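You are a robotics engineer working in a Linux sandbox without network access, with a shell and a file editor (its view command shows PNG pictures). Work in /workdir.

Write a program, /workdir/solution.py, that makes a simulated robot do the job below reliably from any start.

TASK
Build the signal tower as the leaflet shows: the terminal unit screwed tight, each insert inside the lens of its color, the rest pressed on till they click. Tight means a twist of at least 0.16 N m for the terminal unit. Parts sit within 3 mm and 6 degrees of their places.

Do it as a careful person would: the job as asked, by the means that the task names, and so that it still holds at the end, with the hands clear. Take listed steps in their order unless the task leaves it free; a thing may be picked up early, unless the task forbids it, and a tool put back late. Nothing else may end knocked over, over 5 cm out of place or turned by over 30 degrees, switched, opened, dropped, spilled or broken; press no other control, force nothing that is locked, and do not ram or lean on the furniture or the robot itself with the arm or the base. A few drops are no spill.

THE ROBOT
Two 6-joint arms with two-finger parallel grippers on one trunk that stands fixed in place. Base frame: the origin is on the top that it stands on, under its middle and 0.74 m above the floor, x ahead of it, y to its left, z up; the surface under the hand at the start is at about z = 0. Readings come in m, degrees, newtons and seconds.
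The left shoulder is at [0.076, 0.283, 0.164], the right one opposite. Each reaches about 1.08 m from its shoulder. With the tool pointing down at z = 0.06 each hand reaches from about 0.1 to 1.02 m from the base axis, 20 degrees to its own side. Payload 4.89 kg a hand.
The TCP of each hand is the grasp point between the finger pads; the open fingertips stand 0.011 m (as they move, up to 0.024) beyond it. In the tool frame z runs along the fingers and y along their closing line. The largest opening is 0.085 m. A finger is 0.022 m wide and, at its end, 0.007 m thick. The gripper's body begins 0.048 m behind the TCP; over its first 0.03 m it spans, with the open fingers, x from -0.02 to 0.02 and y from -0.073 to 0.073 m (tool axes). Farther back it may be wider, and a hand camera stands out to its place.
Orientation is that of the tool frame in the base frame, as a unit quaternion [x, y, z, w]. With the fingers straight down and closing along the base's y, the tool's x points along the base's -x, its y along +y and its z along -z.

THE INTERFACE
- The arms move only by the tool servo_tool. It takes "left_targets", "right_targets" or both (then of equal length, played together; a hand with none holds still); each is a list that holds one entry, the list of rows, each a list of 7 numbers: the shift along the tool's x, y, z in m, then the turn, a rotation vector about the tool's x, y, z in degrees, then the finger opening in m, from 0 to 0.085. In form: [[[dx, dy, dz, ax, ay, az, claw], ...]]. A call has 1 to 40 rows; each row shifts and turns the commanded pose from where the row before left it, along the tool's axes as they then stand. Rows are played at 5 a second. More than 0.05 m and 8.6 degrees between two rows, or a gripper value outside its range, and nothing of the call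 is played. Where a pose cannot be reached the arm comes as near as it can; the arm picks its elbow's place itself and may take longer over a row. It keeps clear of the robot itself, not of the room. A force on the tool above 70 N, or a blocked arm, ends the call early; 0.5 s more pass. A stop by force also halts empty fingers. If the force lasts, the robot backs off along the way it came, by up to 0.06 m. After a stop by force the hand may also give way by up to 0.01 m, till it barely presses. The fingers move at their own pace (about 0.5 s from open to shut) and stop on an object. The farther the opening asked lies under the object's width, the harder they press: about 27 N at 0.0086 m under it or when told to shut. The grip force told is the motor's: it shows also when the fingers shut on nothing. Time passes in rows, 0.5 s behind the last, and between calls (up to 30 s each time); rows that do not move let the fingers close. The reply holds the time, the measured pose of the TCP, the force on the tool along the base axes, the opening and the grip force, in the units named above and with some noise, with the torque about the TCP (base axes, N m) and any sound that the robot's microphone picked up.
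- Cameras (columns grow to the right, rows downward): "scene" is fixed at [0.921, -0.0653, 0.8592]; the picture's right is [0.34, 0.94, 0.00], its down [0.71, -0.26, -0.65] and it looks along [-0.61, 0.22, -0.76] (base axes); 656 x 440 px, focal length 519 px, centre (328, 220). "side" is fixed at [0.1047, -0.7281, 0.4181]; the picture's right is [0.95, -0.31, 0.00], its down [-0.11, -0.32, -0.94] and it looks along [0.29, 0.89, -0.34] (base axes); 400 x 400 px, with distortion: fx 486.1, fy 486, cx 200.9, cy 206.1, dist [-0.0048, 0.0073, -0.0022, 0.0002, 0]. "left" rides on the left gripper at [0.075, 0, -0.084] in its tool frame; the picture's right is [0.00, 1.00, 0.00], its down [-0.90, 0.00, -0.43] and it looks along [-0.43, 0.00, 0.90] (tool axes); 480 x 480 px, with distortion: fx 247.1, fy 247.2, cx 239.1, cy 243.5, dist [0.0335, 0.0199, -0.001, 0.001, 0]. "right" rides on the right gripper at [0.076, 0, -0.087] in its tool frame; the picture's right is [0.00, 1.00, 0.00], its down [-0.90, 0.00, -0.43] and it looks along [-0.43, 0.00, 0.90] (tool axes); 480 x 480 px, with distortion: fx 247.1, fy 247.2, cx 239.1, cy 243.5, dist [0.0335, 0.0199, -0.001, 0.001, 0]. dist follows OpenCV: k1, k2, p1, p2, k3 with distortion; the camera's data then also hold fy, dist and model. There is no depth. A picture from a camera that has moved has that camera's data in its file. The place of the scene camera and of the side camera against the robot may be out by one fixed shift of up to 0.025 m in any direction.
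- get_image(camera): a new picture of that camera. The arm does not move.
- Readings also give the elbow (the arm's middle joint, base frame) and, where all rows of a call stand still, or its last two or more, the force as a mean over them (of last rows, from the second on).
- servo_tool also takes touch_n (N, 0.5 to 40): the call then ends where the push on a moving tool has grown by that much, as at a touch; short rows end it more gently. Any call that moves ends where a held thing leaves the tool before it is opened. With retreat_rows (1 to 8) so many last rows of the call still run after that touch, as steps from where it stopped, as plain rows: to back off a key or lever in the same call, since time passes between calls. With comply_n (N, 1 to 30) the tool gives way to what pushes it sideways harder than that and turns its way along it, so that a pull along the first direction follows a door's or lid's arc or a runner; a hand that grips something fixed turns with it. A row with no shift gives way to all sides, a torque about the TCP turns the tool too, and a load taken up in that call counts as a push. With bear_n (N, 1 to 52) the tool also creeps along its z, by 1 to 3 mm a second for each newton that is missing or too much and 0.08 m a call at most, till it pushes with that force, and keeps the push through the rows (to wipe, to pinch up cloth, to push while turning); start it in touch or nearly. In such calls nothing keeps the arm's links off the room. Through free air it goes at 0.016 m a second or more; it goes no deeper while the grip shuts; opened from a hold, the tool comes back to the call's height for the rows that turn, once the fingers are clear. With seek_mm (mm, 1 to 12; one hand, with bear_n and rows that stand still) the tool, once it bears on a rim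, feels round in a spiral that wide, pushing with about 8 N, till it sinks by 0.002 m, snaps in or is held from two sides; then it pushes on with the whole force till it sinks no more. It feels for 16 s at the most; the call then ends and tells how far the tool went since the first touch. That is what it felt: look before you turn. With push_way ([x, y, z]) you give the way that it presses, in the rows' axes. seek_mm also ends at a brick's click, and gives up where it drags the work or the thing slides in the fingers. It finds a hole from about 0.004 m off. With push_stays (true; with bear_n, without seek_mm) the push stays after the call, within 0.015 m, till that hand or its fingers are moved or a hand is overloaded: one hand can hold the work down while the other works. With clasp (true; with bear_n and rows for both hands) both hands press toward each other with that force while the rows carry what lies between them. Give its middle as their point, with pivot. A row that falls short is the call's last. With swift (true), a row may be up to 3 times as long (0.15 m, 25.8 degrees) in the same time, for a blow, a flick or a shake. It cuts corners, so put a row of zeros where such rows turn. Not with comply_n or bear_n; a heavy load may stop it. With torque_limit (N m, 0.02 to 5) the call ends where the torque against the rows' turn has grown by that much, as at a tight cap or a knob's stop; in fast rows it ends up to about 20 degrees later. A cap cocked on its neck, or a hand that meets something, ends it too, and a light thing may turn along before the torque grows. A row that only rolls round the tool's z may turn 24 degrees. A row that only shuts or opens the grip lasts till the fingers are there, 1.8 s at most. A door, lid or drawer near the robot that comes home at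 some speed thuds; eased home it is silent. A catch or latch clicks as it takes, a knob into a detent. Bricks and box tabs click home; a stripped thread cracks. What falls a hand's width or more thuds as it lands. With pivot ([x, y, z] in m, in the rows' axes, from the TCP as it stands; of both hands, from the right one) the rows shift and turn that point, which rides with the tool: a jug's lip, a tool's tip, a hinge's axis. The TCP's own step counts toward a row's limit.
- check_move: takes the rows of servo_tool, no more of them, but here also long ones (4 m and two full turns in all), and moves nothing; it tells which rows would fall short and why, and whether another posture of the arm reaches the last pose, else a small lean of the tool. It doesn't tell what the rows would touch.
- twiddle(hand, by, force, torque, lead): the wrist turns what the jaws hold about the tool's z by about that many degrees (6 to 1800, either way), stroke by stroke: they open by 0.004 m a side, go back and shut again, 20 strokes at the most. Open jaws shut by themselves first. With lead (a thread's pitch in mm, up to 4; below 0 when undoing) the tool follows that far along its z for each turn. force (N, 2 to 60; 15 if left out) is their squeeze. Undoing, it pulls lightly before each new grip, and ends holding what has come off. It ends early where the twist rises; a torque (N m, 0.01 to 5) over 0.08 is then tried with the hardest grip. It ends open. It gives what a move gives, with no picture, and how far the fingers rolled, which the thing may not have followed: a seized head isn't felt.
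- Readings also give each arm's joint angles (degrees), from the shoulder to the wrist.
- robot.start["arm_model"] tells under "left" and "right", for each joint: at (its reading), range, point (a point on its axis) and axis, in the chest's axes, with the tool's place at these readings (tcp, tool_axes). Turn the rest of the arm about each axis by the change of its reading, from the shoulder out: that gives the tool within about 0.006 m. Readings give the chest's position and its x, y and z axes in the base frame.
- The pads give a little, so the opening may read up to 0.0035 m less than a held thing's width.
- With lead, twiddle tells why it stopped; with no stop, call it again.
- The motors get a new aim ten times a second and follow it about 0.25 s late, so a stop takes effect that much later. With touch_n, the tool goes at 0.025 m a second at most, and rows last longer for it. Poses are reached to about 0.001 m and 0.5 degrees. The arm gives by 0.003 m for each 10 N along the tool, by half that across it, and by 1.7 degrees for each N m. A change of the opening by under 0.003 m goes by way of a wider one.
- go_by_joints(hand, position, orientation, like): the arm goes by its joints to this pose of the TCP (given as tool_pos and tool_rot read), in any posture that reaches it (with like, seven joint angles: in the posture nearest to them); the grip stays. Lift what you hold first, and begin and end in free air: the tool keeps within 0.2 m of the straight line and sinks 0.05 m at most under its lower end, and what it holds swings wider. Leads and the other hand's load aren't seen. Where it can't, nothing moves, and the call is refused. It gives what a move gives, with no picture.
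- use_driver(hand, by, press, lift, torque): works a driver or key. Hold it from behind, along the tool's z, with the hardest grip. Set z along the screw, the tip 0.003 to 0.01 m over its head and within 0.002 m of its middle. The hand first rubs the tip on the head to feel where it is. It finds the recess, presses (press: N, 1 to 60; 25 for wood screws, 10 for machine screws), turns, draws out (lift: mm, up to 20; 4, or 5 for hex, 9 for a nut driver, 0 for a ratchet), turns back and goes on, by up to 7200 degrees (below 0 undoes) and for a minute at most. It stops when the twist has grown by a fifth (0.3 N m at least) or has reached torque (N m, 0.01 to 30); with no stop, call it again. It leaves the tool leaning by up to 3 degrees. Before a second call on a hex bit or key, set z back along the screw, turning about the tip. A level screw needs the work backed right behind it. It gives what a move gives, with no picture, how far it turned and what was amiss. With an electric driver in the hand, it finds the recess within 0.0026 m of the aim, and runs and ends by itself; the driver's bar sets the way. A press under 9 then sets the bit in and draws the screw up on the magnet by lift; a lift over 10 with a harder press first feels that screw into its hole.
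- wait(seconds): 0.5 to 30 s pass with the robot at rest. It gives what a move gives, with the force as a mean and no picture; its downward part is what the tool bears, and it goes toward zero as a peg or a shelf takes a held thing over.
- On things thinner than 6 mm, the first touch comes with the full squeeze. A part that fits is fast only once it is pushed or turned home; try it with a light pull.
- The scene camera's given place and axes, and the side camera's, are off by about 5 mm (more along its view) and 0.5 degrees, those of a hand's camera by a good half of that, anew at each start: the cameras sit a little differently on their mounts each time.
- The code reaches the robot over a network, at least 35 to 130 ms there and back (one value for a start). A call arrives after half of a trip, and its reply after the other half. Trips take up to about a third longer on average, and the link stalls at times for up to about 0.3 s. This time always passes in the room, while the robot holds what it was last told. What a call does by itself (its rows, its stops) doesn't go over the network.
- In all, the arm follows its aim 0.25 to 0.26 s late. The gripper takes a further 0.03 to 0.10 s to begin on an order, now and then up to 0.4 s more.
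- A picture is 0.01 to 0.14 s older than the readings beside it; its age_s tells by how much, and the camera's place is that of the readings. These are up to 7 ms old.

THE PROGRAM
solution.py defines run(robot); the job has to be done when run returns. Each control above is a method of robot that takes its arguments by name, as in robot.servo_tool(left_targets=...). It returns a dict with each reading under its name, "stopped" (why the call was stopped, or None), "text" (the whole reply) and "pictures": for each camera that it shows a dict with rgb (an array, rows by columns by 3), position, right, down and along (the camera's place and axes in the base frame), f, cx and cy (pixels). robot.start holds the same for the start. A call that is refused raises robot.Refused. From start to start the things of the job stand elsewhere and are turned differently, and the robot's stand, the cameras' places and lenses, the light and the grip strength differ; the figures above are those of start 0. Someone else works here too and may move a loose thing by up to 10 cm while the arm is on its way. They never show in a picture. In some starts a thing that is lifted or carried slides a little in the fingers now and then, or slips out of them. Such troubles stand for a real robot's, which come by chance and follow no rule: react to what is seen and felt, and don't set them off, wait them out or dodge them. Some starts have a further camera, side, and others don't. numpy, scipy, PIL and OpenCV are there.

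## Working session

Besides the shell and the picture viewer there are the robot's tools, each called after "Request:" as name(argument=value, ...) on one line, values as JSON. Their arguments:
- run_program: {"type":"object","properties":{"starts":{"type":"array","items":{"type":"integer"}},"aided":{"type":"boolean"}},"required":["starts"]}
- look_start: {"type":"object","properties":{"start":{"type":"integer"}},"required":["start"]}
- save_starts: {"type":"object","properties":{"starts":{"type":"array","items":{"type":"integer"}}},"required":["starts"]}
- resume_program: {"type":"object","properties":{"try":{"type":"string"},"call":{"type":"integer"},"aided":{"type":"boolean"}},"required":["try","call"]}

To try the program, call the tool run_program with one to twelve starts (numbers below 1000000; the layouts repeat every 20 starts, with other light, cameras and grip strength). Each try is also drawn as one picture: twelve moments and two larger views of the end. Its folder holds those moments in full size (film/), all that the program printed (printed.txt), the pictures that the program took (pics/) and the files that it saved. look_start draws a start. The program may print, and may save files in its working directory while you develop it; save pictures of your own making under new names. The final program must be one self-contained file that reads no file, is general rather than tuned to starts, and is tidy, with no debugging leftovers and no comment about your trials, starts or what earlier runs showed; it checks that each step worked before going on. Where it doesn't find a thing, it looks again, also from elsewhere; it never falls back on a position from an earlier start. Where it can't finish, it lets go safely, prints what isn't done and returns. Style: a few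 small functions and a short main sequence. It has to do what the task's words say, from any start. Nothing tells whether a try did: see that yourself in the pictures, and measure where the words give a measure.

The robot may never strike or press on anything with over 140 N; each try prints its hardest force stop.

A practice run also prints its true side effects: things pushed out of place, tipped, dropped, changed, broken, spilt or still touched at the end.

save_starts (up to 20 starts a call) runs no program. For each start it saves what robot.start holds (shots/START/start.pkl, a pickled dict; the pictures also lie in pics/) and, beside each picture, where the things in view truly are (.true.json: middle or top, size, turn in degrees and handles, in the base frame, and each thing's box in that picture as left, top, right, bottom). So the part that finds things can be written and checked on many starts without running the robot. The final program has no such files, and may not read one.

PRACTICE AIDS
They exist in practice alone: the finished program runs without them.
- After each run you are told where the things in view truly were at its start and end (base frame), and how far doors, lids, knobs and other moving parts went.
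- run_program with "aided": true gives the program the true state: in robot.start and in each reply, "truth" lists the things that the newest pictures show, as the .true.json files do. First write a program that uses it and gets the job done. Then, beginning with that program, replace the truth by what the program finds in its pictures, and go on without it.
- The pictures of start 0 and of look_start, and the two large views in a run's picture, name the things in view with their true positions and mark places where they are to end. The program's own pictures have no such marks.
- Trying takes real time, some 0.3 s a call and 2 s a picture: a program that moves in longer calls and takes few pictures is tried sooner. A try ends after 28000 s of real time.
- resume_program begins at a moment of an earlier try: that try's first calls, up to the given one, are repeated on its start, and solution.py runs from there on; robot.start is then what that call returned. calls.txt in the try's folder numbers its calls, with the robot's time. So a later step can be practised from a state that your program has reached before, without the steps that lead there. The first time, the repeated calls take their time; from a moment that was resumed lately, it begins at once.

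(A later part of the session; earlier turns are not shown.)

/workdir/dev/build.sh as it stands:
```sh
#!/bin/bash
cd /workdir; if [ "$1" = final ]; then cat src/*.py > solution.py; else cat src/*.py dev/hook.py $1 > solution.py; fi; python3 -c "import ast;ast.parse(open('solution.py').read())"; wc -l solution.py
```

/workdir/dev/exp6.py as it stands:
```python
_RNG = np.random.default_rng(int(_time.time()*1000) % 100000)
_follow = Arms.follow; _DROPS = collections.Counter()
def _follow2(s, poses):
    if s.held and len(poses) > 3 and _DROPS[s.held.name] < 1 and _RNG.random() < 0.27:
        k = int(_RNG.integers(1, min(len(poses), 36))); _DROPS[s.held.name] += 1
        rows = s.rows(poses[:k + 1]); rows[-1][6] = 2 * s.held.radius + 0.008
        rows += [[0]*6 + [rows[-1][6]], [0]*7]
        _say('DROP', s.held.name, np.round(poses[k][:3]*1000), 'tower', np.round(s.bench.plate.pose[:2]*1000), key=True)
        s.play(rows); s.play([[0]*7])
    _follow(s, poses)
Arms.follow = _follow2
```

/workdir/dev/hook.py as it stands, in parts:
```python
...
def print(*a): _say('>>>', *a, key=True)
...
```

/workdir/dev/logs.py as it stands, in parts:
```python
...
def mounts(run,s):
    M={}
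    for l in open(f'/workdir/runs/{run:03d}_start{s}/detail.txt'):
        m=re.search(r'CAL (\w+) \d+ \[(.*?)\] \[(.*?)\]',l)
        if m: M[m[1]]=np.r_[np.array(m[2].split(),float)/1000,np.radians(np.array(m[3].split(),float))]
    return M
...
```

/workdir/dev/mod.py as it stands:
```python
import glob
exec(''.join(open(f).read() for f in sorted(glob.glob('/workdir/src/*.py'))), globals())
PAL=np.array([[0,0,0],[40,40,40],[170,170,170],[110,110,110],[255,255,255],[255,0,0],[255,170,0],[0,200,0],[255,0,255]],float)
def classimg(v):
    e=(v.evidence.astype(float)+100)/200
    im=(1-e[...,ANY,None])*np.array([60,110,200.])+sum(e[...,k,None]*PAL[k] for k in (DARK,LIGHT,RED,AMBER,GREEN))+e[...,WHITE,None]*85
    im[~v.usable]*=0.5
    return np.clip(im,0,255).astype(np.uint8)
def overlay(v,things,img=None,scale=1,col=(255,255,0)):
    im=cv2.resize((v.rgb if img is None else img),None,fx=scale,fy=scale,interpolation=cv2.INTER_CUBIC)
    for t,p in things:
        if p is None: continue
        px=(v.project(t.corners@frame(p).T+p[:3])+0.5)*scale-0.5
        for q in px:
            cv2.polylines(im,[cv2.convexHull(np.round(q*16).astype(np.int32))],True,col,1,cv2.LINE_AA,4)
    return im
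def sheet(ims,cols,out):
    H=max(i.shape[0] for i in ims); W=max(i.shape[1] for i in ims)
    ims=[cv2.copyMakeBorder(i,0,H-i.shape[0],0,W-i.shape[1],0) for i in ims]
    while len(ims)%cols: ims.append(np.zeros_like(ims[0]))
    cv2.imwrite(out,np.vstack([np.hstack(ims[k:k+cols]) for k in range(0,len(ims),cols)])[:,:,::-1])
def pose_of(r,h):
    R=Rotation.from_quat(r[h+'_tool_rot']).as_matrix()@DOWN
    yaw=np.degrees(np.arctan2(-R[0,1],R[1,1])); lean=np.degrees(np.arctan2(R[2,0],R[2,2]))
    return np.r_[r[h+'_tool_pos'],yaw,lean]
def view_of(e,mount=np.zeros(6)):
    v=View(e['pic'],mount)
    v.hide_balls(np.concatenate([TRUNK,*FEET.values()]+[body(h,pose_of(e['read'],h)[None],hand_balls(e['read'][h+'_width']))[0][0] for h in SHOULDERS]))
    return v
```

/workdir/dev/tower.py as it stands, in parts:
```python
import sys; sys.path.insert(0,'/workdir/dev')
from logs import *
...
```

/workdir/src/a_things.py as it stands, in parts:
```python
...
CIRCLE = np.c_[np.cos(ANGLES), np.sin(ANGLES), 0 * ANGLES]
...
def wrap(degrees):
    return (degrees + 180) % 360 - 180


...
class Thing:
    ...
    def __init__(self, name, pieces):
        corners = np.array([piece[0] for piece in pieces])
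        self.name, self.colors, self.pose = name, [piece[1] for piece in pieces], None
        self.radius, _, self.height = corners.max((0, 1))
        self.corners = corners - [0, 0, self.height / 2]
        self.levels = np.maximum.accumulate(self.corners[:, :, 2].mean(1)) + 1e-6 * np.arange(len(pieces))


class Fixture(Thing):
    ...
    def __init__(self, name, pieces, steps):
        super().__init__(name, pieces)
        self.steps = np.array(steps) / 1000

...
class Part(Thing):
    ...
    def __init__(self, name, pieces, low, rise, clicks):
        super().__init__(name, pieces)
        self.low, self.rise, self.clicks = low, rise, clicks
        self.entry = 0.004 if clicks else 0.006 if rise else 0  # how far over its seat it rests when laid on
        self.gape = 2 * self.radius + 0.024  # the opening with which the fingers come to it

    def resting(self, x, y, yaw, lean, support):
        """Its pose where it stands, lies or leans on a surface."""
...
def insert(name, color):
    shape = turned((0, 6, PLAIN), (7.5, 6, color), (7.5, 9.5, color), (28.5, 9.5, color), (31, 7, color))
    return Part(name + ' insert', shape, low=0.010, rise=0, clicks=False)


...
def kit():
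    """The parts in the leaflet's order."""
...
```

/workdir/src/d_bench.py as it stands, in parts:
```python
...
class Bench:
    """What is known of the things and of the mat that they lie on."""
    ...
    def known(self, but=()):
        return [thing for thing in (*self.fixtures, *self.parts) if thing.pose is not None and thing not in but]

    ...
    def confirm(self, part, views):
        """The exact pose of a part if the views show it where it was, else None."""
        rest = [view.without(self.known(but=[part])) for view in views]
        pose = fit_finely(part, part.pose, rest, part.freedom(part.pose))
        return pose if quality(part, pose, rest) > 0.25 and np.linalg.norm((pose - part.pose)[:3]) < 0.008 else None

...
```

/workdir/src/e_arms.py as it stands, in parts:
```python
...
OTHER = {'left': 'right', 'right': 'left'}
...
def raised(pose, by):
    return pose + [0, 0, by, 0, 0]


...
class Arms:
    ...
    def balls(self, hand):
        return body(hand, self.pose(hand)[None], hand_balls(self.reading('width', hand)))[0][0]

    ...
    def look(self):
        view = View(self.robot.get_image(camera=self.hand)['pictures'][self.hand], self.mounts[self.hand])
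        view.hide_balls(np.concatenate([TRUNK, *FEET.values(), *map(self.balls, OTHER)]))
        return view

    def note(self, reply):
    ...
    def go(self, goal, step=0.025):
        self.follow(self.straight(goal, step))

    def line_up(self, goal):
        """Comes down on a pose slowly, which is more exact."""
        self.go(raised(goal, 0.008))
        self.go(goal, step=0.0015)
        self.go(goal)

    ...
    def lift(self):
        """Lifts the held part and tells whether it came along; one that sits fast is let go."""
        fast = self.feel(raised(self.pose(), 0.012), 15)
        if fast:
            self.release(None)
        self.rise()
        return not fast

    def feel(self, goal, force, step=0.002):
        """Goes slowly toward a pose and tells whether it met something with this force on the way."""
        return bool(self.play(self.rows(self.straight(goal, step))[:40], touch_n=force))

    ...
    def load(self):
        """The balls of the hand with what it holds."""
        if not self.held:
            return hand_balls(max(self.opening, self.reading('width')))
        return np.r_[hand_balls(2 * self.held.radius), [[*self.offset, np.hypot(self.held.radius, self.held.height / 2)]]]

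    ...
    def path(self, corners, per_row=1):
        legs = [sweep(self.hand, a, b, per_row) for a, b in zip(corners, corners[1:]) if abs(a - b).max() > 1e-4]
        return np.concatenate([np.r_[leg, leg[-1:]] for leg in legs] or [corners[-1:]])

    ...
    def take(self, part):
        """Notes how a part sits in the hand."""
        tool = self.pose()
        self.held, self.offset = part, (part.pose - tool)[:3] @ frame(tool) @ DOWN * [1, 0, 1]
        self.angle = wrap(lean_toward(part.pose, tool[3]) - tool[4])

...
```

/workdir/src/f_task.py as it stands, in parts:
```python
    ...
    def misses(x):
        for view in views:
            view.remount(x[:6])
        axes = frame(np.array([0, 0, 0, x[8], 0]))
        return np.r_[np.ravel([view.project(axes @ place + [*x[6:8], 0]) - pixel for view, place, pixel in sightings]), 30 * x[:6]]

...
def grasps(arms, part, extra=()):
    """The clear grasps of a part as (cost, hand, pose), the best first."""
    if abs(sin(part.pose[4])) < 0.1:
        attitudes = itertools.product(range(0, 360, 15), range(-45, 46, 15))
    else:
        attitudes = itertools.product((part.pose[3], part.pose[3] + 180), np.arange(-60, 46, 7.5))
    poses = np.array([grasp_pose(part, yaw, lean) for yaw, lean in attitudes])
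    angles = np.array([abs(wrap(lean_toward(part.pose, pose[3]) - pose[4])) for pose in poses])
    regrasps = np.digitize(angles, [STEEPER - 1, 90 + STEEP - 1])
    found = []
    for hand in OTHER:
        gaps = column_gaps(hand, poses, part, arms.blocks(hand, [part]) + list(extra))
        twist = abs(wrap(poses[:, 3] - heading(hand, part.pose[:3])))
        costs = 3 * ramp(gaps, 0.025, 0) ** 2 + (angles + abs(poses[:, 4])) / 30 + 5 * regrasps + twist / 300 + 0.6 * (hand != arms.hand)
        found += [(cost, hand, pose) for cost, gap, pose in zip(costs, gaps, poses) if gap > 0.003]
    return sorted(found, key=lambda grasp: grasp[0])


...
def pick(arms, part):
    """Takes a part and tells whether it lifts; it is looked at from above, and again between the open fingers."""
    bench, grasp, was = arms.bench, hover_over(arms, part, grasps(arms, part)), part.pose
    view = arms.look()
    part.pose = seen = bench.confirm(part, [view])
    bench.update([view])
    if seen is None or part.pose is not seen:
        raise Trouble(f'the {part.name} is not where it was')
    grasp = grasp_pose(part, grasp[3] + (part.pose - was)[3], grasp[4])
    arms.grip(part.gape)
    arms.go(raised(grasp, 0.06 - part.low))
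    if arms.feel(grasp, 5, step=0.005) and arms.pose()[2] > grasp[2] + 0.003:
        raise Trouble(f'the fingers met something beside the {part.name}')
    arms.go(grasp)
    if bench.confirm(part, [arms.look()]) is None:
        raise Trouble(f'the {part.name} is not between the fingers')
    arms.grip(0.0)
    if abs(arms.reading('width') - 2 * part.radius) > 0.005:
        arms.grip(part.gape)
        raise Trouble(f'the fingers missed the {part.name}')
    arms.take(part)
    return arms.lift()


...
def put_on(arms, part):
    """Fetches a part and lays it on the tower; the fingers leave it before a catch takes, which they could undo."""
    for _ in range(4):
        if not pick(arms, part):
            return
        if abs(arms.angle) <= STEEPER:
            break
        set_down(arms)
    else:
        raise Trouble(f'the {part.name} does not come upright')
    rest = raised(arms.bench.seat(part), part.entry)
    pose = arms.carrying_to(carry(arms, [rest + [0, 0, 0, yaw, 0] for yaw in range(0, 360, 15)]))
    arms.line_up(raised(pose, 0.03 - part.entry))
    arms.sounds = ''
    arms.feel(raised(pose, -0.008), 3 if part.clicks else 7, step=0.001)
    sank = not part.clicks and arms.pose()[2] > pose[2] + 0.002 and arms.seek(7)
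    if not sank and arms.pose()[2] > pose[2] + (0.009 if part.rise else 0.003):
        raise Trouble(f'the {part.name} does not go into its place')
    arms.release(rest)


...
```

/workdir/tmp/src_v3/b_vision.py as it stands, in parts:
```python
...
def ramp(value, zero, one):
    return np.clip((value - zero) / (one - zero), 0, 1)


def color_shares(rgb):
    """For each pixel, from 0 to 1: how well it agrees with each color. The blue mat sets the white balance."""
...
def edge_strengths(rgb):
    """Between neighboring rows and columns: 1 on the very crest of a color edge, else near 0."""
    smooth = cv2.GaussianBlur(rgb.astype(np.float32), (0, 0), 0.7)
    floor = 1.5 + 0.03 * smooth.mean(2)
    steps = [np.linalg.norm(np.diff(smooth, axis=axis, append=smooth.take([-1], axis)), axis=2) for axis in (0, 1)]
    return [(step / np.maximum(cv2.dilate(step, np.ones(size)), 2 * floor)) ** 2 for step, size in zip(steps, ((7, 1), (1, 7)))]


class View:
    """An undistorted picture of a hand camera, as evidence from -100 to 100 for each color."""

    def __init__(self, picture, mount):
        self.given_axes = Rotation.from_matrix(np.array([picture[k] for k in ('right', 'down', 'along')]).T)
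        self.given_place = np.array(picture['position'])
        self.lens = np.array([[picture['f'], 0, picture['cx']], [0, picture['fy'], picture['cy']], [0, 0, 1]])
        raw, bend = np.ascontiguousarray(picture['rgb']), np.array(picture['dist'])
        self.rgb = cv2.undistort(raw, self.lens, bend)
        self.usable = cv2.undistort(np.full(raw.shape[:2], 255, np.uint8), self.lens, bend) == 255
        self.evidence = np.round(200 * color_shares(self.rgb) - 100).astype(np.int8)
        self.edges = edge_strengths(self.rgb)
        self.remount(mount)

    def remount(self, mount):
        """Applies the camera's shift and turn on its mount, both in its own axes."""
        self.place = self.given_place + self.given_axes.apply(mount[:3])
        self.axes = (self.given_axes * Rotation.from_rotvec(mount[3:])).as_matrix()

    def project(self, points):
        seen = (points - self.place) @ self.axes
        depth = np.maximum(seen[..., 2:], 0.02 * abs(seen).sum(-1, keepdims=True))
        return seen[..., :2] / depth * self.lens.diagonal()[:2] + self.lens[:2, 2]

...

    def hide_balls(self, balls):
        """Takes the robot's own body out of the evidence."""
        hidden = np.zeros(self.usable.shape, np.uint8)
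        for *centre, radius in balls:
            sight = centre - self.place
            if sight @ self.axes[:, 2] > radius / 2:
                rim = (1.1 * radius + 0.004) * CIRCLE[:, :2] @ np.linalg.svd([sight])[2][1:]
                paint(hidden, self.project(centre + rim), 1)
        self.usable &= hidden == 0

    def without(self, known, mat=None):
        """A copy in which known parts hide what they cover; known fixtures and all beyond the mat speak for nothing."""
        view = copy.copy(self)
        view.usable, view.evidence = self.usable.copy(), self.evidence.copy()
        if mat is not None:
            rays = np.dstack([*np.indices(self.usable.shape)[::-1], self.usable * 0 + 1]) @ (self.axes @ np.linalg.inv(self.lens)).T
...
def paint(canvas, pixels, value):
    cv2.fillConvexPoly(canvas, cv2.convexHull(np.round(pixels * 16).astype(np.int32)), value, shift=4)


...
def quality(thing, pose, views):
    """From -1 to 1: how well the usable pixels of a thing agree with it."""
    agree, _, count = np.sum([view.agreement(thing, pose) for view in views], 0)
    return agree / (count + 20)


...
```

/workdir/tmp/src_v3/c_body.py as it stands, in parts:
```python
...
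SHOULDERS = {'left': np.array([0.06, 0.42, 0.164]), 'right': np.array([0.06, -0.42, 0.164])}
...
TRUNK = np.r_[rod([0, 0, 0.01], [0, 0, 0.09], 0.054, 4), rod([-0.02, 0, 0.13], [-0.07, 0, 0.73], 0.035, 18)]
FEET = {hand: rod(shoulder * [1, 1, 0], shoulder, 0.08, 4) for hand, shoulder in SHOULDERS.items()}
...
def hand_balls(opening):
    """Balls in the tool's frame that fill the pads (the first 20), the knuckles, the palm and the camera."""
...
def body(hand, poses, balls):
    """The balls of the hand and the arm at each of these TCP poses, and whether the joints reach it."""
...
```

Request:
run_program(starts=[2,5,7,8,14,16], aided=true)

```text
start 2: the program ran to its end; ended at 658 s after 331 calls; force stops 0; side effects: none; picture: runs/023_start2/film.png
truly, at the start (base frame, m): led insert middle [0.412, 0.259, 0.016], turned 92.0 degrees; led insert middle [0.229, 0.345, 0.016], turned -141.0 degrees; led insert middle [0.248, 0.048, 0.016], turned -134.0 degrees; terminal unit middle [0.389, -0.01, 0.022], turned 57.0 degrees; lens module middle [0.399, -0.314, 0.026], turned -89.0 degrees; lens module middle [0.158, -0.124, 0.026], turned -55.0 degrees; lens module middle [0.163, -0.229, 0.026], turned 68.0 degrees; buzzer middle [0.067, 0.225, 0.019], turned 80.0 degrees; top cap middle [0.316, -0.269, 0.01], turned -89.0 degrees; leaflet middle [0.582, 0.124, 0.133], turned -96.0 degrees
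truly, at the end (base frame, m): led insert middle [0.26, -0.05, 0.082], turned 77.0 degrees; led insert middle [0.26, -0.05, 0.126], turned -170.0 degrees; led insert middle [0.26, -0.05, 0.17], turned -147.0 degrees; terminal unit middle [0.26, -0.05, 0.052], turned 30.0 degrees; lens module middle [0.26, -0.05, 0.092], turned -44.0 degrees; lens module middle [0.26, -0.05, 0.136], turned -55.0 degrees; lens module middle [0.26, -0.05, 0.18], turned 83.0 degrees; buzzer middle [0.26, -0.05, 0.217], turned 51.0 degrees; top cap middle [0.26, -0.05, 0.238], turned -44.0 degrees
[287 t=594] STACK buzzer seen [-0.9 -1.3] q 0.90 (-0.1,-0.1,217|0) [0, 0, 0, 0, 0]
[328 t=654] >>> The signal tower is built.
[331 t=658] cpu 77.5

start 5: the program ran to its end; ended at 851 s after 486 calls; force stops 0; side effects: none; picture: runs/023_start5/film.png
truly, at the start (base frame, m): led insert middle [0.229, 0.103, 0.016], turned 45.0 degrees; led insert middle [0.191, 0.339, 0.016], turned -136.0 degrees; led insert middle [0.224, 0.419, 0.016], turned 34.0 degrees; terminal unit middle [0.154, 0.215, 0.022], turned -113.0 degrees; lens module middle [0.356, -0.31, 0.026], turned -148.0 degrees; lens module middle [0.057, -0.097, 0.026], turned 153.0 degrees; lens module middle [0.284, -0.146, 0.026], turned -70.0 degrees; buzzer middle [0.111, 0.032, 0.019], turned 76.0 degrees; top cap middle [0.136, -0.31, 0.01], turned -107.0 degrees; leaflet middle [0.539, 0.169, 0.133], turned -81.0 degrees
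truly, at the end (base frame, m): led insert middle [0.21, 0.0, 0.082], turned 61.0 degrees; led insert middle [0.21, 0.0, 0.126], turned 148.0 degrees; led insert middle [0.21, 0.0, 0.17], turned -71.0 degrees; terminal unit middle [0.21, 0.0, 0.052], turned -102.0 degrees; lens module middle [0.21, 0.0, 0.092], turned -87.0 degrees; lens module middle [0.21, 0.0, 0.136], turned 139.0 degrees; lens module middle [0.21, 0.0, 0.18], turned -71.0 degrees; buzzer middle [0.21, 0.0, 0.217], turned 95.0 degrees; top cap middle [0.136, -0.31, 0.01], turned -107.0 degrees
[104 t=276] >>> the green insert is not between the fingers; trying again
[108 t=282] >>> the green insert is not where it was; trying again
[176 t=394] >>> the left arm fell short; trying again
[178 t=396] SETDOWN amber insert left
[335 t=662] >>> the top cap is not between the fingers; trying again
[349 t=680] >>> the top cap is not between the fingers; trying again
[363 t=697] >>> the top cap is not between the fingers; trying again
[374 t=712] >>> the top cap is not between the fingers; trying again
[388 t=729] >>> the top cap is not between the fingers; trying again
[402 t=746] >>> the top cap is not between the fingers; trying again
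[416 t=762] >>> the top cap is not between the fingers; trying again
[427 t=776] >>> the top cap is not between the fingers; trying again
[441 t=794] >>> the top cap is not between the fingers; trying again
[455 t=811] >>> the top cap is not between the fingers; trying again
[469 t=828] >>> the top cap is not between the fingers; trying again
[483 t=846] >>> the top cap is not between the fingers; trying again
[483 t=846] >>> Stopped: the top cap could not be fitted. Not fitted: top cap.
[486 t=851] cpu 178.2

start 7: the program ran to its end; ended at 661 s after 368 calls; force stops 0; side effects: none; picture: runs/023_start7/film.png
truly, at the start (base frame, m): led insert middle [0.264, 0.149, 0.016], turned 69.0 degrees; led insert middle [0.179, 0.335, 0.016], turned 35.0 degrees; led insert middle [0.31, 0.181, 0.016], turned 137.0 degrees; terminal unit middle [0.437, 0.007, 0.022], turned 88.0 degrees; lens module middle [0.358, -0.147, 0.026], turned -42.0 degrees; lens module middle [0.164, -0.026, 0.026], turned 62.0 degrees; lens module middle [0.277, -0.311, 0.026], turned 37.0 degrees; buzzer middle [0.466, 0.133, 0.019], turned -106.0 degrees; top cap middle [0.461, -0.073, 0.01], turned -114.0 degrees; leaflet middle [0.66, 0.309, 0.133], turned -93.0 degrees; lamp stand middle [0.38, 0.34, 0.006], turned -90.0 degrees
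truly, at the end (base frame, m): led insert middle [0.311, 0.05, 0.082], turned 54.0 degrees; led insert middle [0.311, 0.05, 0.126], turned -22.0 degrees; led insert middle [0.31, 0.05, 0.17], turned 117.0 degrees; terminal unit middle [0.31, 0.05, 0.052], turned 121.0 degrees; lens module middle [0.31, 0.05, 0.092], turned -13.0 degrees; lens module middle [0.31, 0.05, 0.136], turned 77.0 degrees; lens module middle [0.31, 0.05, 0.18], turned 70.0 degrees; buzzer middle [0.31, 0.05, 0.217], turned -121.0 degrees; top cap middle [0.31, 0.05, 0.238], turned -99.0 degrees
[247 t=475] heard thud
[248 t=476] >>> the red lens slipped out of the fingers; trying again
[249 t=477] SEARCH  left
[275 t=514] >>> the red lens does not go into its place; trying again
[277 t=517] SETDOWN red lens left
[365 t=657] >>> The signal tower is built.
[368 t=661] cpu 81.3

start 8: the program ran to its end; ended at 622 s after 316 calls; force stops 0; side effects: none; picture: runs/023_start8/film.png
truly, at the start (base frame, m): led insert middle [0.025, 0.269, 0.016], turned -28.0 degrees; led insert middle [0.172, 0.145, 0.016], turned 29.0 degrees; led insert middle [0.328, 0.082, 0.016], turned -131.0 degrees; terminal unit middle [0.104, -0.101, 0.022], turned -38.0 degrees; lens module middle [0.125, -0.247, 0.026], turned 65.0 degrees; lens module middle [0.449, -0.236, 0.026], turned -11.0 degrees; lens module middle [0.272, -0.138, 0.026], turned 36.0 degrees; buzzer middle [0.316, 0.459, 0.019], turned 132.0 degrees; top cap middle [0.346, -0.43, 0.01], turned 150.0 degrees; leaflet middle [0.552, 0.304, 0.133], turned -80.0 degrees; lamp stand middle [0.33, 0.29, 0.006], turned -90.0 degrees
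truly, at the end (base frame, m): led insert middle [0.26, 0.0, 0.082], turned -58.0 degrees; led insert middle [0.26, 0.0, 0.126], turned 29.0 degrees; led insert middle [0.26, 0.0, 0.17], turned -147.0 degrees; terminal unit middle [0.26, 0.0, 0.052], turned -7.0 degrees; lens module middle [0.26, 0.0, 0.092], turned 94.0 degrees; lens module middle [0.26, 0.0, 0.136], turned -11.0 degrees; lens module middle [0.26, 0.0, 0.18], turned 51.0 degrees; buzzer middle [0.26, 0.0, 0.217], turned 116.0 degrees; top cap middle [0.26, 0.0, 0.238], turned -135.0 degrees
[313 t=618] >>> The signal tower is built.
[316 t=622] cpu 75.6

start 14: the program ran to its end; ended at 657 s after 335 calls; force stops 0; side effects: none; picture: runs/023_start14/film.png
truly, at the start (base frame, m): led insert middle [0.212, -0.027, 0.016], turned 50.0 degrees; led insert middle [0.32, 0.212, 0.016], turned 94.0 degrees; led insert middle [0.482, 0.264, 0.016], turned -19.0 degrees; terminal unit middle [0.397, 0.154, 0.022], turned 145.0 degrees; lens module middle [0.276, -0.361, 0.026], turned 49.0 degrees; lens module middle [0.406, -0.089, 0.026], turned 175.0 degrees; lens module middle [0.399, -0.32, 0.026], turned 36.0 degrees; buzzer middle [0.227, 0.154, 0.019], turned -79.0 degrees; top cap middle [0.241, -0.242, 0.01], turned -116.0 degrees; leaflet middle [0.645, 0.233, 0.133], turned -86.0 degrees; lamp stand middle [0.38, 0.34, 0.006], turned -90.0 degrees
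truly, at the end (base frame, m): led insert middle [0.309, 0.05, 0.082], turned 51.0 degrees; led insert middle [0.31, 0.05, 0.126], turned 79.0 degrees; led insert middle [0.31, 0.05, 0.17], turned -11.0 degrees; terminal unit middle [0.31, 0.05, 0.052], turned 149.0 degrees; lens module middle [0.31, 0.05, 0.092], turned 154.0 degrees; lens module middle [0.31, 0.05, 0.136], turned -169.0 degrees; lens module middle [0.31, 0.05, 0.18], turned 96.0 degrees; buzzer middle [0.31, 0.05, 0.217], turned -79.0 degrees; top cap middle [0.31, 0.05, 0.238], turned -84.0 degrees; lamp stand middle [0.38, 0.34, 0.006], turned -90.0 degrees; leaflet middle [0.645, 0.233, 0.133], turned -86.0 degrees
[138 t=326] >>> the green lens is not between the fingers; trying again
[142 t=331] >>> the green lens is not where it was; trying again
[332 t=654] >>> The signal tower is built.
[335 t=657] cpu 90.8

start 16: the program ran to its end; ended at 651 s after 325 calls; force stops 0; side effects: none; picture: runs/023_start16/film.png
truly, at the start (base frame, m): led insert middle [0.35, -0.153, 0.016], turned -143.0 degrees; led insert middle [0.277, 0.017, 0.016], turned 143.0 degrees; led insert middle [0.34, 0.323, 0.016], turned -60.0 degrees; terminal unit middle [0.264, 0.327, 0.022], turned 39.0 degrees; lens module middle [0.269, -0.532, 0.026], turned 134.0 degrees; lens module middle [0.209, -0.257, 0.026], turned -176.0 degrees; lens module middle [0.4, -0.269, 0.026], turned 168.0 degrees; buzzer middle [0.212, 0.195, 0.019], turned 69.0 degrees; top cap middle [0.224, -0.371, 0.01], turned -176.0 degrees; leaflet middle [0.516, 0.162, 0.133], turned -89.0 degrees; lamp stand middle [0.33, 0.19, 0.006], turned -90.0 degrees
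truly, at the end (base frame, m): led insert middle [0.26, -0.1, 0.082], turned -147.0 degrees; led insert middle [0.26, -0.1, 0.126], turned 127.0 degrees; led insert middle [0.26, -0.1, 0.17], turned -117.0 degrees; terminal unit middle [0.26, -0.1, 0.052], turned 12.0 degrees; lens module middle [0.26, -0.1, 0.092], turned -123.0 degrees; lens module middle [0.26, -0.1, 0.136], turned -163.0 degrees; lens module middle [0.26, -0.1, 0.18], turned 171.0 degrees; buzzer middle [0.26, -0.1, 0.217], turned 43.0 degrees; top cap middle [0.26, -0.1, 0.238], turned -161.0 degrees; leaflet middle [0.516, 0.162, 0.133], turned -89.0 degrees; lamp stand middle [0.33, 0.19, 0.006], turned -90.0 degrees
[281 t=581] STACK buzzer seen [-0.   1.7] q 0.85 (-0.4,0.9,217|0) [0, 0, 0, 0, 0]
[322 t=644] >>> The signal tower is built.
[325 t=650] cpu 76.4
```

```bash
cd /workdir && sed -n '/\[32[0-9] /,/\[364 /p' runs/023_start5/detail.txt | cut -c1-220 | head -40; echo; sed -n '/\[16[0-9] /,/\[18[0-9] /p' runs/023_start5/detail.txt | cut -c1-220 | head -20; echo;  sed -n '/\[24[0-9] /,/\[29[0-9] /p' runs/023_start7/detail.txt | cut -c1-220 | head -40
```

```text
[322 t=637] STACK buzzer seen [ 0.3 -0.1] q 0.69 (-0.6,-0.4,217|0) [0, 0, 0, 0, 0]
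[322 t=637] === PUT ON top cap  left
[322 t=637] hover top cap  left
[326 t=648] CHECK right hand would fall short: row 18, 19 (row 18: the arm would meet the robot's body; short by 0.011 m and 3.0 degrees; no clear posture reaches the last pose from here; it does with the tool turned by 
[327 t=648] CHECK right hand would fall short: row 19 (row 19: the arm would meet the robot's body; short by 0.055 m and 0.0 degrees; no clear posture reaches the last pose from here; it does with the tool turned by [-11
[329 t=656]   hover -> right [  0.1373  -0.3035   0.0264 255.      30.    ]
[333 t=661] servo_tool {'touch_n': 5} [138.2, -302.3, 25.7] F [0.3, 0.4, 0.6] w 0.0767 []
[335 t=662]   fine put_on top cap [136.4, -307.1, 10.0] err [0.4, 2.9, 0.0] moved [0.2, 1.6, 0.0, 0.0, 0.0] q -0.74
[335 t=662] >>> the top cap is not between the fingers; trying again
[336 t=664] === PUT ON top cap  right
[336 t=664] hover top cap  right
[337 t=664] CHECK right hand would fall short: row 22, 23, 24, 25, 26, 27 (row 22: the arm would meet the robot's body; short by 0.021 m and 5.0 degrees; no clear posture reaches the last pose from here; it does with the
[338 t=664] CHECK right hand would fall short: row 23, 24, 25, 26, 27, 28 (row 23: the arm would meet the robot's body; short by 0.015 m and 4.0 degrees; no clear posture reaches the last pose from here; it does with the
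[339 t=664] CHECK right hand would fall short: row 25, 26, 27 (row 25: the arm would meet the robot's body; short by 0.006 m and 2.0 degrees; another posture of the arm reaches the last pose)
[340 t=664] CHECK right hand would fall short: row 25, 26, 27 (row 25: the arm would meet the robot's body; short by 0.006 m and 2.0 degrees; another posture of the arm reaches the last pose)
[341 t=664] CHECK right hand would fall short: row 14 (row 14: the arm would meet the robot's body; short by 0.006 m and 2.0 degrees; another posture of the arm reaches the last pose)
[343 t=674]   hover -> right [  0.138   -0.3021   0.0264 255.      30.    ]
[347 t=679] servo_tool {'touch_n': 5} [138.1, -302.2, 26.6] F [0.7, 0.2, -0.4] w 0.0767 []
[349 t=680]   fine put_on top cap [131.5, -306.9, 10.0] err [-4.5, 3.1, 0.0] moved [-5.0, 2.2, 0.0, 0.0, 0.0] q -0.62
[349 t=680] >>> the top cap is not between the fingers; trying again
[350 t=681] === PUT ON top cap  right
[350 t=681] hover top cap  right
[351 t=681] CHECK right hand would fall short: row 22, 23, 24, 25, 26, 27 (row 22: the arm would meet the robot's body; short by 0.022 m and 5.0 degrees; no clear posture reaches the last pose from here; it does with the
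[352 t=681] CHECK right hand would fall short: row 23, 24, 25, 26, 27, 28 (row 23: the arm would meet the robot's body; short by 0.016 m and 5.0 degrees; no clear posture reaches the last pose from here; it does with the
[353 t=681] CHECK right hand would fall short: row 25, 26, 27 (row 25: the arm would meet the robot's body; short by 0.007 m and 2.0 degrees; another posture of the arm reaches the last pose)
[354 t=681] CHECK right hand would fall short: row 25, 26, 27 (row 25: the arm would meet the robot's body; short by 0.007 m and 2.0 degrees; another posture of the arm reaches the last pose)
[355 t=681] CHECK right hand would fall short: row 14 (row 14: the arm would meet the robot's body; short by 0.006 m and 2.0 degrees; another posture of the arm reaches the last pose)
[357 t=691]   hover -> right [  0.1383  -0.3025   0.0264 255.      30.    ]
[361 t=696] servo_tool {'touch_n': 5} [138.3, -303.7, 26.3] F [-0.4, 0.0, 0.5] w 0.0767 []
[363 t=697]   fine put_on top cap [130.2, -310.1, 10.0] err [-5.8, -0.1, 0.0] moved [-6.0, -0.8, 0.0, 0.0, 0.0] q -0.00
[363 t=697] >>> the top cap is not between the fingers; trying again
[364 t=699] === PUT ON top cap  right

[160 t=363] STACK green lens seen [-0.3  0.6] q 0.85 (-0.6,-0.4,92|0) [0, 0]
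[160 t=363] === PUT ON amber insert  right
[160 t=363] hover amber insert  right
[164 t=376] CHECK left hand would fall short: row 16, 17 (row 16: the arm would meet the robot's body; short by 0.006 m and 1.0 degrees; no clear posture reaches the last pose from here; it does with the tool turned by [
[165 t=376] CHECK left hand would fall short: row 17 (row 17: the arm would meet the robot's body; short by 0.059 m and 0.0 degrees; no clear posture reaches the last pose from here; it does with the tool turned by [-4.0
[167 t=384]   hover -> left [  0.2001   0.3417   0.0363   0.     -30.    ]
[168 t=384]   fine pick amber insert [190.9, 338.8, 15.5] err [-0.1, -0.2, -0.5] moved [0.0, 0.1, 0.0, 0.0, 0.0] q 0.95
[171 t=389] servo_tool {'touch_n': 5} [199.6, 338.0, 36.2] F [-0.2, 0.1, 0.2] w 0.0434 []
[175 t=393] servo_tool {'touch_n': 15} [199.6, 339.4, 38.3] F [-0.1, 0.9, 0.5] w 0.0189 []
[176 t=394] servo_tool {} [199.6, 339.4, 38.3] F [-0.5, -0.1, 0.6] w 0.0189 ["left hand out of reach, approached as far as the arm can: row 1 (row 1: the arm would meet the robot's body; short by 0.026 m and 0.0 degrees)
[176 t=394] >>> the left arm fell short; trying again
[177 t=395] servo_tool {'touch_n': 15} [200.2, 338.1, 50.6] F [-0.9, -0.3, 1.0] w 0.0189 []
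[178 t=396] SETDOWN amber insert left
[182 t=406] servo_tool {'touch_n': 3} [200.3, 167.4, 36.3] F [0.2, -1.0, 0.9] w 0.0189 ['stopped in row 23 (left hand): TOUCH']

[240 t=467] servo_tool {'touch_n': 5} [277.0, -310.1, 35.1] F [0.1, -0.5, -0.1] w 0.0773 []
[244 t=471] servo_tool {'touch_n': 15} [277.0, -310.7, 49.0] F [-0.5, 0.2, -1.1] w 0.0533 []
[247 t=475] servo_tool {} [319.5, -58.7, 223.7] F [-0.4, 0.3, 0.2] w 0.0 ['heard: thud', 'stopped in row 9 (left hand): the held thing left the tool']
[247 t=475] heard thud
[247 t=475]     TRACK slide red lens [-0.3 -0.1 11.   0. ] -> [76.7 77.4 87.8 -0.2] tcp [320. -59. 224.] 
[248 t=476] >>> the red lens slipped out of the fingers; trying again
[249 t=477] SEARCH  left
[258 t=489]   find red lens [309.3, -195.2, 25.5] err [-0.7, -0.2, -0.5]
[258 t=489] === PUT ON red lens  left
[258 t=489] hover red lens  left
[260 t=496]   hover -> left [  0.3093  -0.1952   0.0357 300.       0.    ]
[261 t=496]   fine pick red lens [309.6, -195.5, 25.5] err [-0.4, -0.5, -0.5] moved [0.1, -0.1, 0.0, 0.0, 0.0] q 0.87
[264 t=500] servo_tool {'touch_n': 5} [310.2, -195.9, 36.2] F [0.2, -0.6, 0.0] w 0.0768 []
[268 t=505] servo_tool {'touch_n': 15} [309.3, -196.2, 48.0] F [-0.1, -0.1, -0.6] w 0.0541 []
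[269 t=506]     TRACK slide red lens [ 0.3 -0.1 11.  -0.4] -> [ 1.5  0.2 31.3  1.7] tcp [ 309. -196.  123.] 
[271 t=509]     TRACK slide red lens [ 1.5  0.2 31.3  1.7] -> [ 1.1  0.4 34.7  0.6] tcp [312.  49. 269.] 
[275 t=514] servo_tool {'touch_n': 3} [311.0, 49.3, 219.2] F [-0.3, -0.2, 0.2] w 0.054 ['stopped in row 3 (left hand): TOUCH']
[275 t=514] >>> the red lens does not go into its place; trying again
[276 t=516] servo_tool {'touch_n': 15} [312.2, 48.9, 231.7] F [0.2, 0.5, -0.6] w 0.054 []
[277 t=517] SETDOWN red lens left
[281 t=523] servo_tool {'touch_n': 3} [125.0, 102.6, 60.3] F [-0.5, 0.1, 0.7] w 0.054 ['stopped in row 10 (left hand): TOUCH']
[283 t=526] === PUT ON red lens  left
[283 t=526] hover red lens  left
[285 t=528]   hover -> left [  0.124    0.104    0.0357 300.       0.    ]
[286 t=528]   fine pick red lens [124.3, 103.4, 25.5] err [-0.7, 0.4, -0.5] moved [0.0, 0.0, 0.0, 0.0, 0.0] q 0.85
[289 t=533] servo_tool {'touch_n': 5} [124.7, 103.1, 35.3] F [0.1, -0.5, 0.1] w 0.0772 []
[293 t=537] servo_tool {'touch_n': 15} [124.4, 103.9, 47.5] F [0.4, -0.8, -0.5] w 0.0542 []
```

```bash
cd /workdir && cat > tmp/v5.py <<'EOF'
import sys; sys.path.insert(0,'dev')
from mod import *; from logs import *
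d,P=load(23,5); M=mounts(23,5); cap=kit()[-1]; ims=[]
for k in (330,335):
    e=min(P,key=lambda e:abs(e['k']-k)); v=view_of(e,M[e['hand']])
    c=np.array([t for t in e['truth'] if t['name']=='top cap'][0]['centre'])
    ims+=[overlay(v,[(cap,np.r_[c,0,0])]),classimg(v)]
    print(e['k'],quality(cap,np.r_[c,0,0],[v]))
sheet(ims,2,'tmp/a.png')
EOF
python3 tmp/v5.py
```

```text
330 0.8269813152147536
335 0.39271148459383753
```

View /workdir/tmp/a.png

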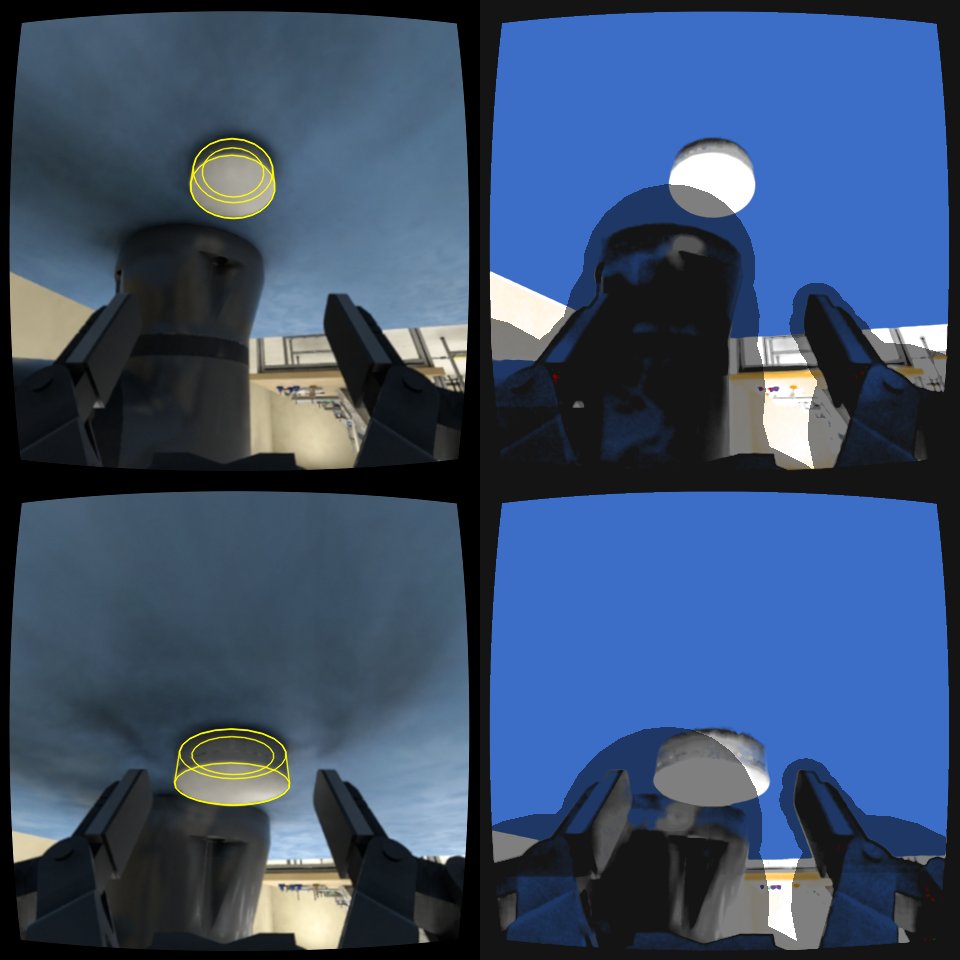

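```bash
cd /workdir && cat > dev/sub.py <<'EOF'
def sub(f, a, b):
    s = open(f).read(); assert s.count(a) == 1, (f, a, s.count(a)); open(f, 'w').write(s.replace(a, b))
A, B, C, D, E, F = ['/workdir/src/' + n + '.py' for n in ('a_things', 'b_vision', 'c_body', 'd_bench', 'e_arms', 'f_task')]
EOF
python3 - <<'EOF'
import sys; sys.path.insert(0,'/workdir/dev')
from sub import *
sub(B, '''    def __init__(self, picture, mount):''', '''    def __init__(self, picture, mount, balls):''')
sub(B, '''        self.usable = cv2.undistort(np.full(raw.shape[:2], 255, np.uint8), self.lens, bend) == 255
        self.evidence = np.round(200 * color_shares(self.rgb) - 100).astype(np.int8)
        self.edges = edge_strengths(self.rgb)
        self.remount(mount)
''', '''        self.evidence = np.round(200 * color_shares(self.rgb) - 100).astype(np.int8)
        self.edges = edge_strengths(self.rgb)
        self.remount(mount)
        framed = cv2.undistort(np.full(raw.shape[:2], 255, np.uint8), self.lens, bend) == 255
        self.depths = np.where(framed, self.depths_to(balls), 0)
        self.usable = np.isinf(self.depths)
''')
sub(B, '''    def hide_balls(self, balls):
        """Takes the robot's own body out of the evidence."""
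        hidden = np.zeros(self.usable.shape, np.uint8)
        for *centre, radius in balls:
            sight = centre - self.place
            if sight @ self.axes[:, 2] > radius / 2:
                rim = (1.1 * radius + 0.004) * CIRCLE[:, :2] @ np.linalg.svd([sight])[2][1:]
                paint(hidden, self.project(centre + rim), 1)
        self.usable &= hidden == 0

    def without(self, known, mat=None):
        """A copy in which known parts hide what they cover; known fixtures and all beyond the mat speak for nothing."""
        view = copy.copy(self)
        view.usable, view.evidence = self.usable.copy(), self.evidence.copy()
''', '''    def depths_to(self, balls):
        """How far each pixel sees till it meets the balls of the robot's own body."""
        depths = np.full(self.rgb.shape[:2], np.inf, np.float32)
        gaps = np.linalg.norm(balls[:, :3] - self.place, axis=1) - balls[:, 3]
        for k in np.argsort(-gaps):
            sight, radius = balls[k, :3] - self.place, balls[k, 3]
            if sight @ self.axes[:, 2] > radius / 2:
                rim = (1.1 * radius + 0.004) * CIRCLE[:, :2] @ np.linalg.svd([sight])[2][1:]
                paint(depths, self.project(self.place + sight + rim), gaps[k])
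        return depths

    def without(self, known, mat=None, depth=np.inf):
        """A copy in which known parts, and the robot up to this depth, hide what they cover.

        Known fixtures and all beyond the mat speak for nothing in it.
        """
        view = copy.copy(self)
        view.usable, view.evidence = self.depths >= depth, self.evidence.copy()
''')
sub(D, '''        rest = [view.without(self.known(but=[part])) for view in views]
        pose = fit_finely''', '''        rest = [view.without(self.known(but=[part]), depth=np.linalg.norm(view.place - part.pose[:3]) + 0.015) for view in views]
        pose = fit_finely''')
sub(E, '''        view = View(self.robot.get_image(camera=self.hand)['pictures'][self.hand], self.mounts[self.hand])
        view.hide_balls(np.concatenate([TRUNK, *FEET.values(), *map(self.balls, OTHER)]))
        return view
''', '''        picture = self.robot.get_image(camera=self.hand)['pictures'][self.hand]
        return View(picture, self.mounts[self.hand], np.concatenate([TRUNK, *FEET.values(), *map(self.balls, OTHER)]))
''')
sub(A, '''        self.gape = 2 * self.radius + 0.024  # the opening with which the fingers come to it
''', '''        self.gape = 2 * self.radius + 0.024  # the opening with which the fingers come to it
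        self.misses = []  # the grasps that failed since it was last held
''')
sub(F, '''    found = []
    for hand in OTHER:
        gaps = column_gaps''', '''    repeats = sum(ramp(np.hypot(*wrap(poses - miss).T[3:]), 60, 0) for miss in part.misses)
    found, awkward = [], (angles + abs(poses[:, 4])) / 30 + 5 * regrasps + repeats
    for hand in OTHER:
        gaps = column_gaps''')
sub(F, '''        costs = 3 * ramp(gaps, 0.025, 0) ** 2 + (angles + abs(poses[:, 4])) / 30 + 5 * regrasps + twist / 300 + 0.6 * (hand != arms.hand)''',
 '''        costs = 3 * ramp(gaps, 0.025, 0) ** 2 + awkward + twist / 300 + 0.6 * (hand != arms.hand)''')
sub(F, '''    view = arms.look()
    part.pose = seen''', '''    part.misses.append(grasp)
    view = arms.look()
    part.pose = seen''')
sub(F, '''    arms.take(part)
    return arms.lift()''', '''    part.misses.clear()
    arms.take(part)
    return arms.lift()''')
sub(F, '''    arms.line_up(raised(pose, 0.03 - part.entry))
    arms.sounds = ''
    arms.feel(raised(pose, -0.008), 3 if part.clicks else 7, step=0.001)
''', '''    arms.go(raised(pose, 0.045))
    arms.sounds = ''
    if not arms.feel(raised(pose, 0.022), 3):
        arms.feel(raised(pose, -0.008), 3 if part.clicks else 7, step=0.001)
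''')
sub('/workdir/dev/mod.py', '''    v=View(e['pic'],mount)
    v.hide_balls(np.concatenate([TRUNK,*FEET.values()]+[body(h,pose_of(e['read'],h)[None],hand_balls(e['read'][h+'_width']))[0][0] for h in SHOULDERS]))
    return v''', '''    return View(e['pic'],mount,np.concatenate([TRUNK,*FEET.values()]+[body(h,pose_of(e['read'],h)[None],hand_balls(e['read'][h+'_width']))[0][0] for h in SHOULDERS]))''')
EOF
cat > tmp/v6.py <<'EOF'
import sys; sys.path.insert(0,'dev')
from mod import *; from logs import *
d,P=load(23,5); M=mounts(23,5); b=Bench(); cap=b.parts[-1]
for k in (330,335,344,349,358,363):
    e=min(P,key=lambda e:abs(e['k']-k)); v=view_of(e,M[e['hand']])
    c=np.array([t for t in e['truth'] if t['name']=='top cap'][0]['centre']); cap.pose=np.r_[c,0,0]+[0.001,0.001,0,0,0]
    r=b.confirm(cap,[v]); print(e['k'],None if r is None else ((r[:3]-c)*1000).round(1), quality(cap,cap.pose,[v.without([],depth=np.linalg.norm(v.place-c)+0.015)]))
EOF
python3 tmp/v6.py
```

```text
330 [0.2 0.9 0. ] 0.8342872727272728
335 [-0.1  0.8  0. ] 0.6435728596233472
344 [0.4 1.  0. ] 0.8470642883686361
349 [0. 1. 0.] 0.6238531618435155
358 [0.1 0.8 0. ] 0.8301840833023428
363 [0.  0.5 0. ] 0.6234389561975768
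```

```bash
cd /workdir && dev/build.sh dev/exp6.py
```

```text
1193 solution.py
```

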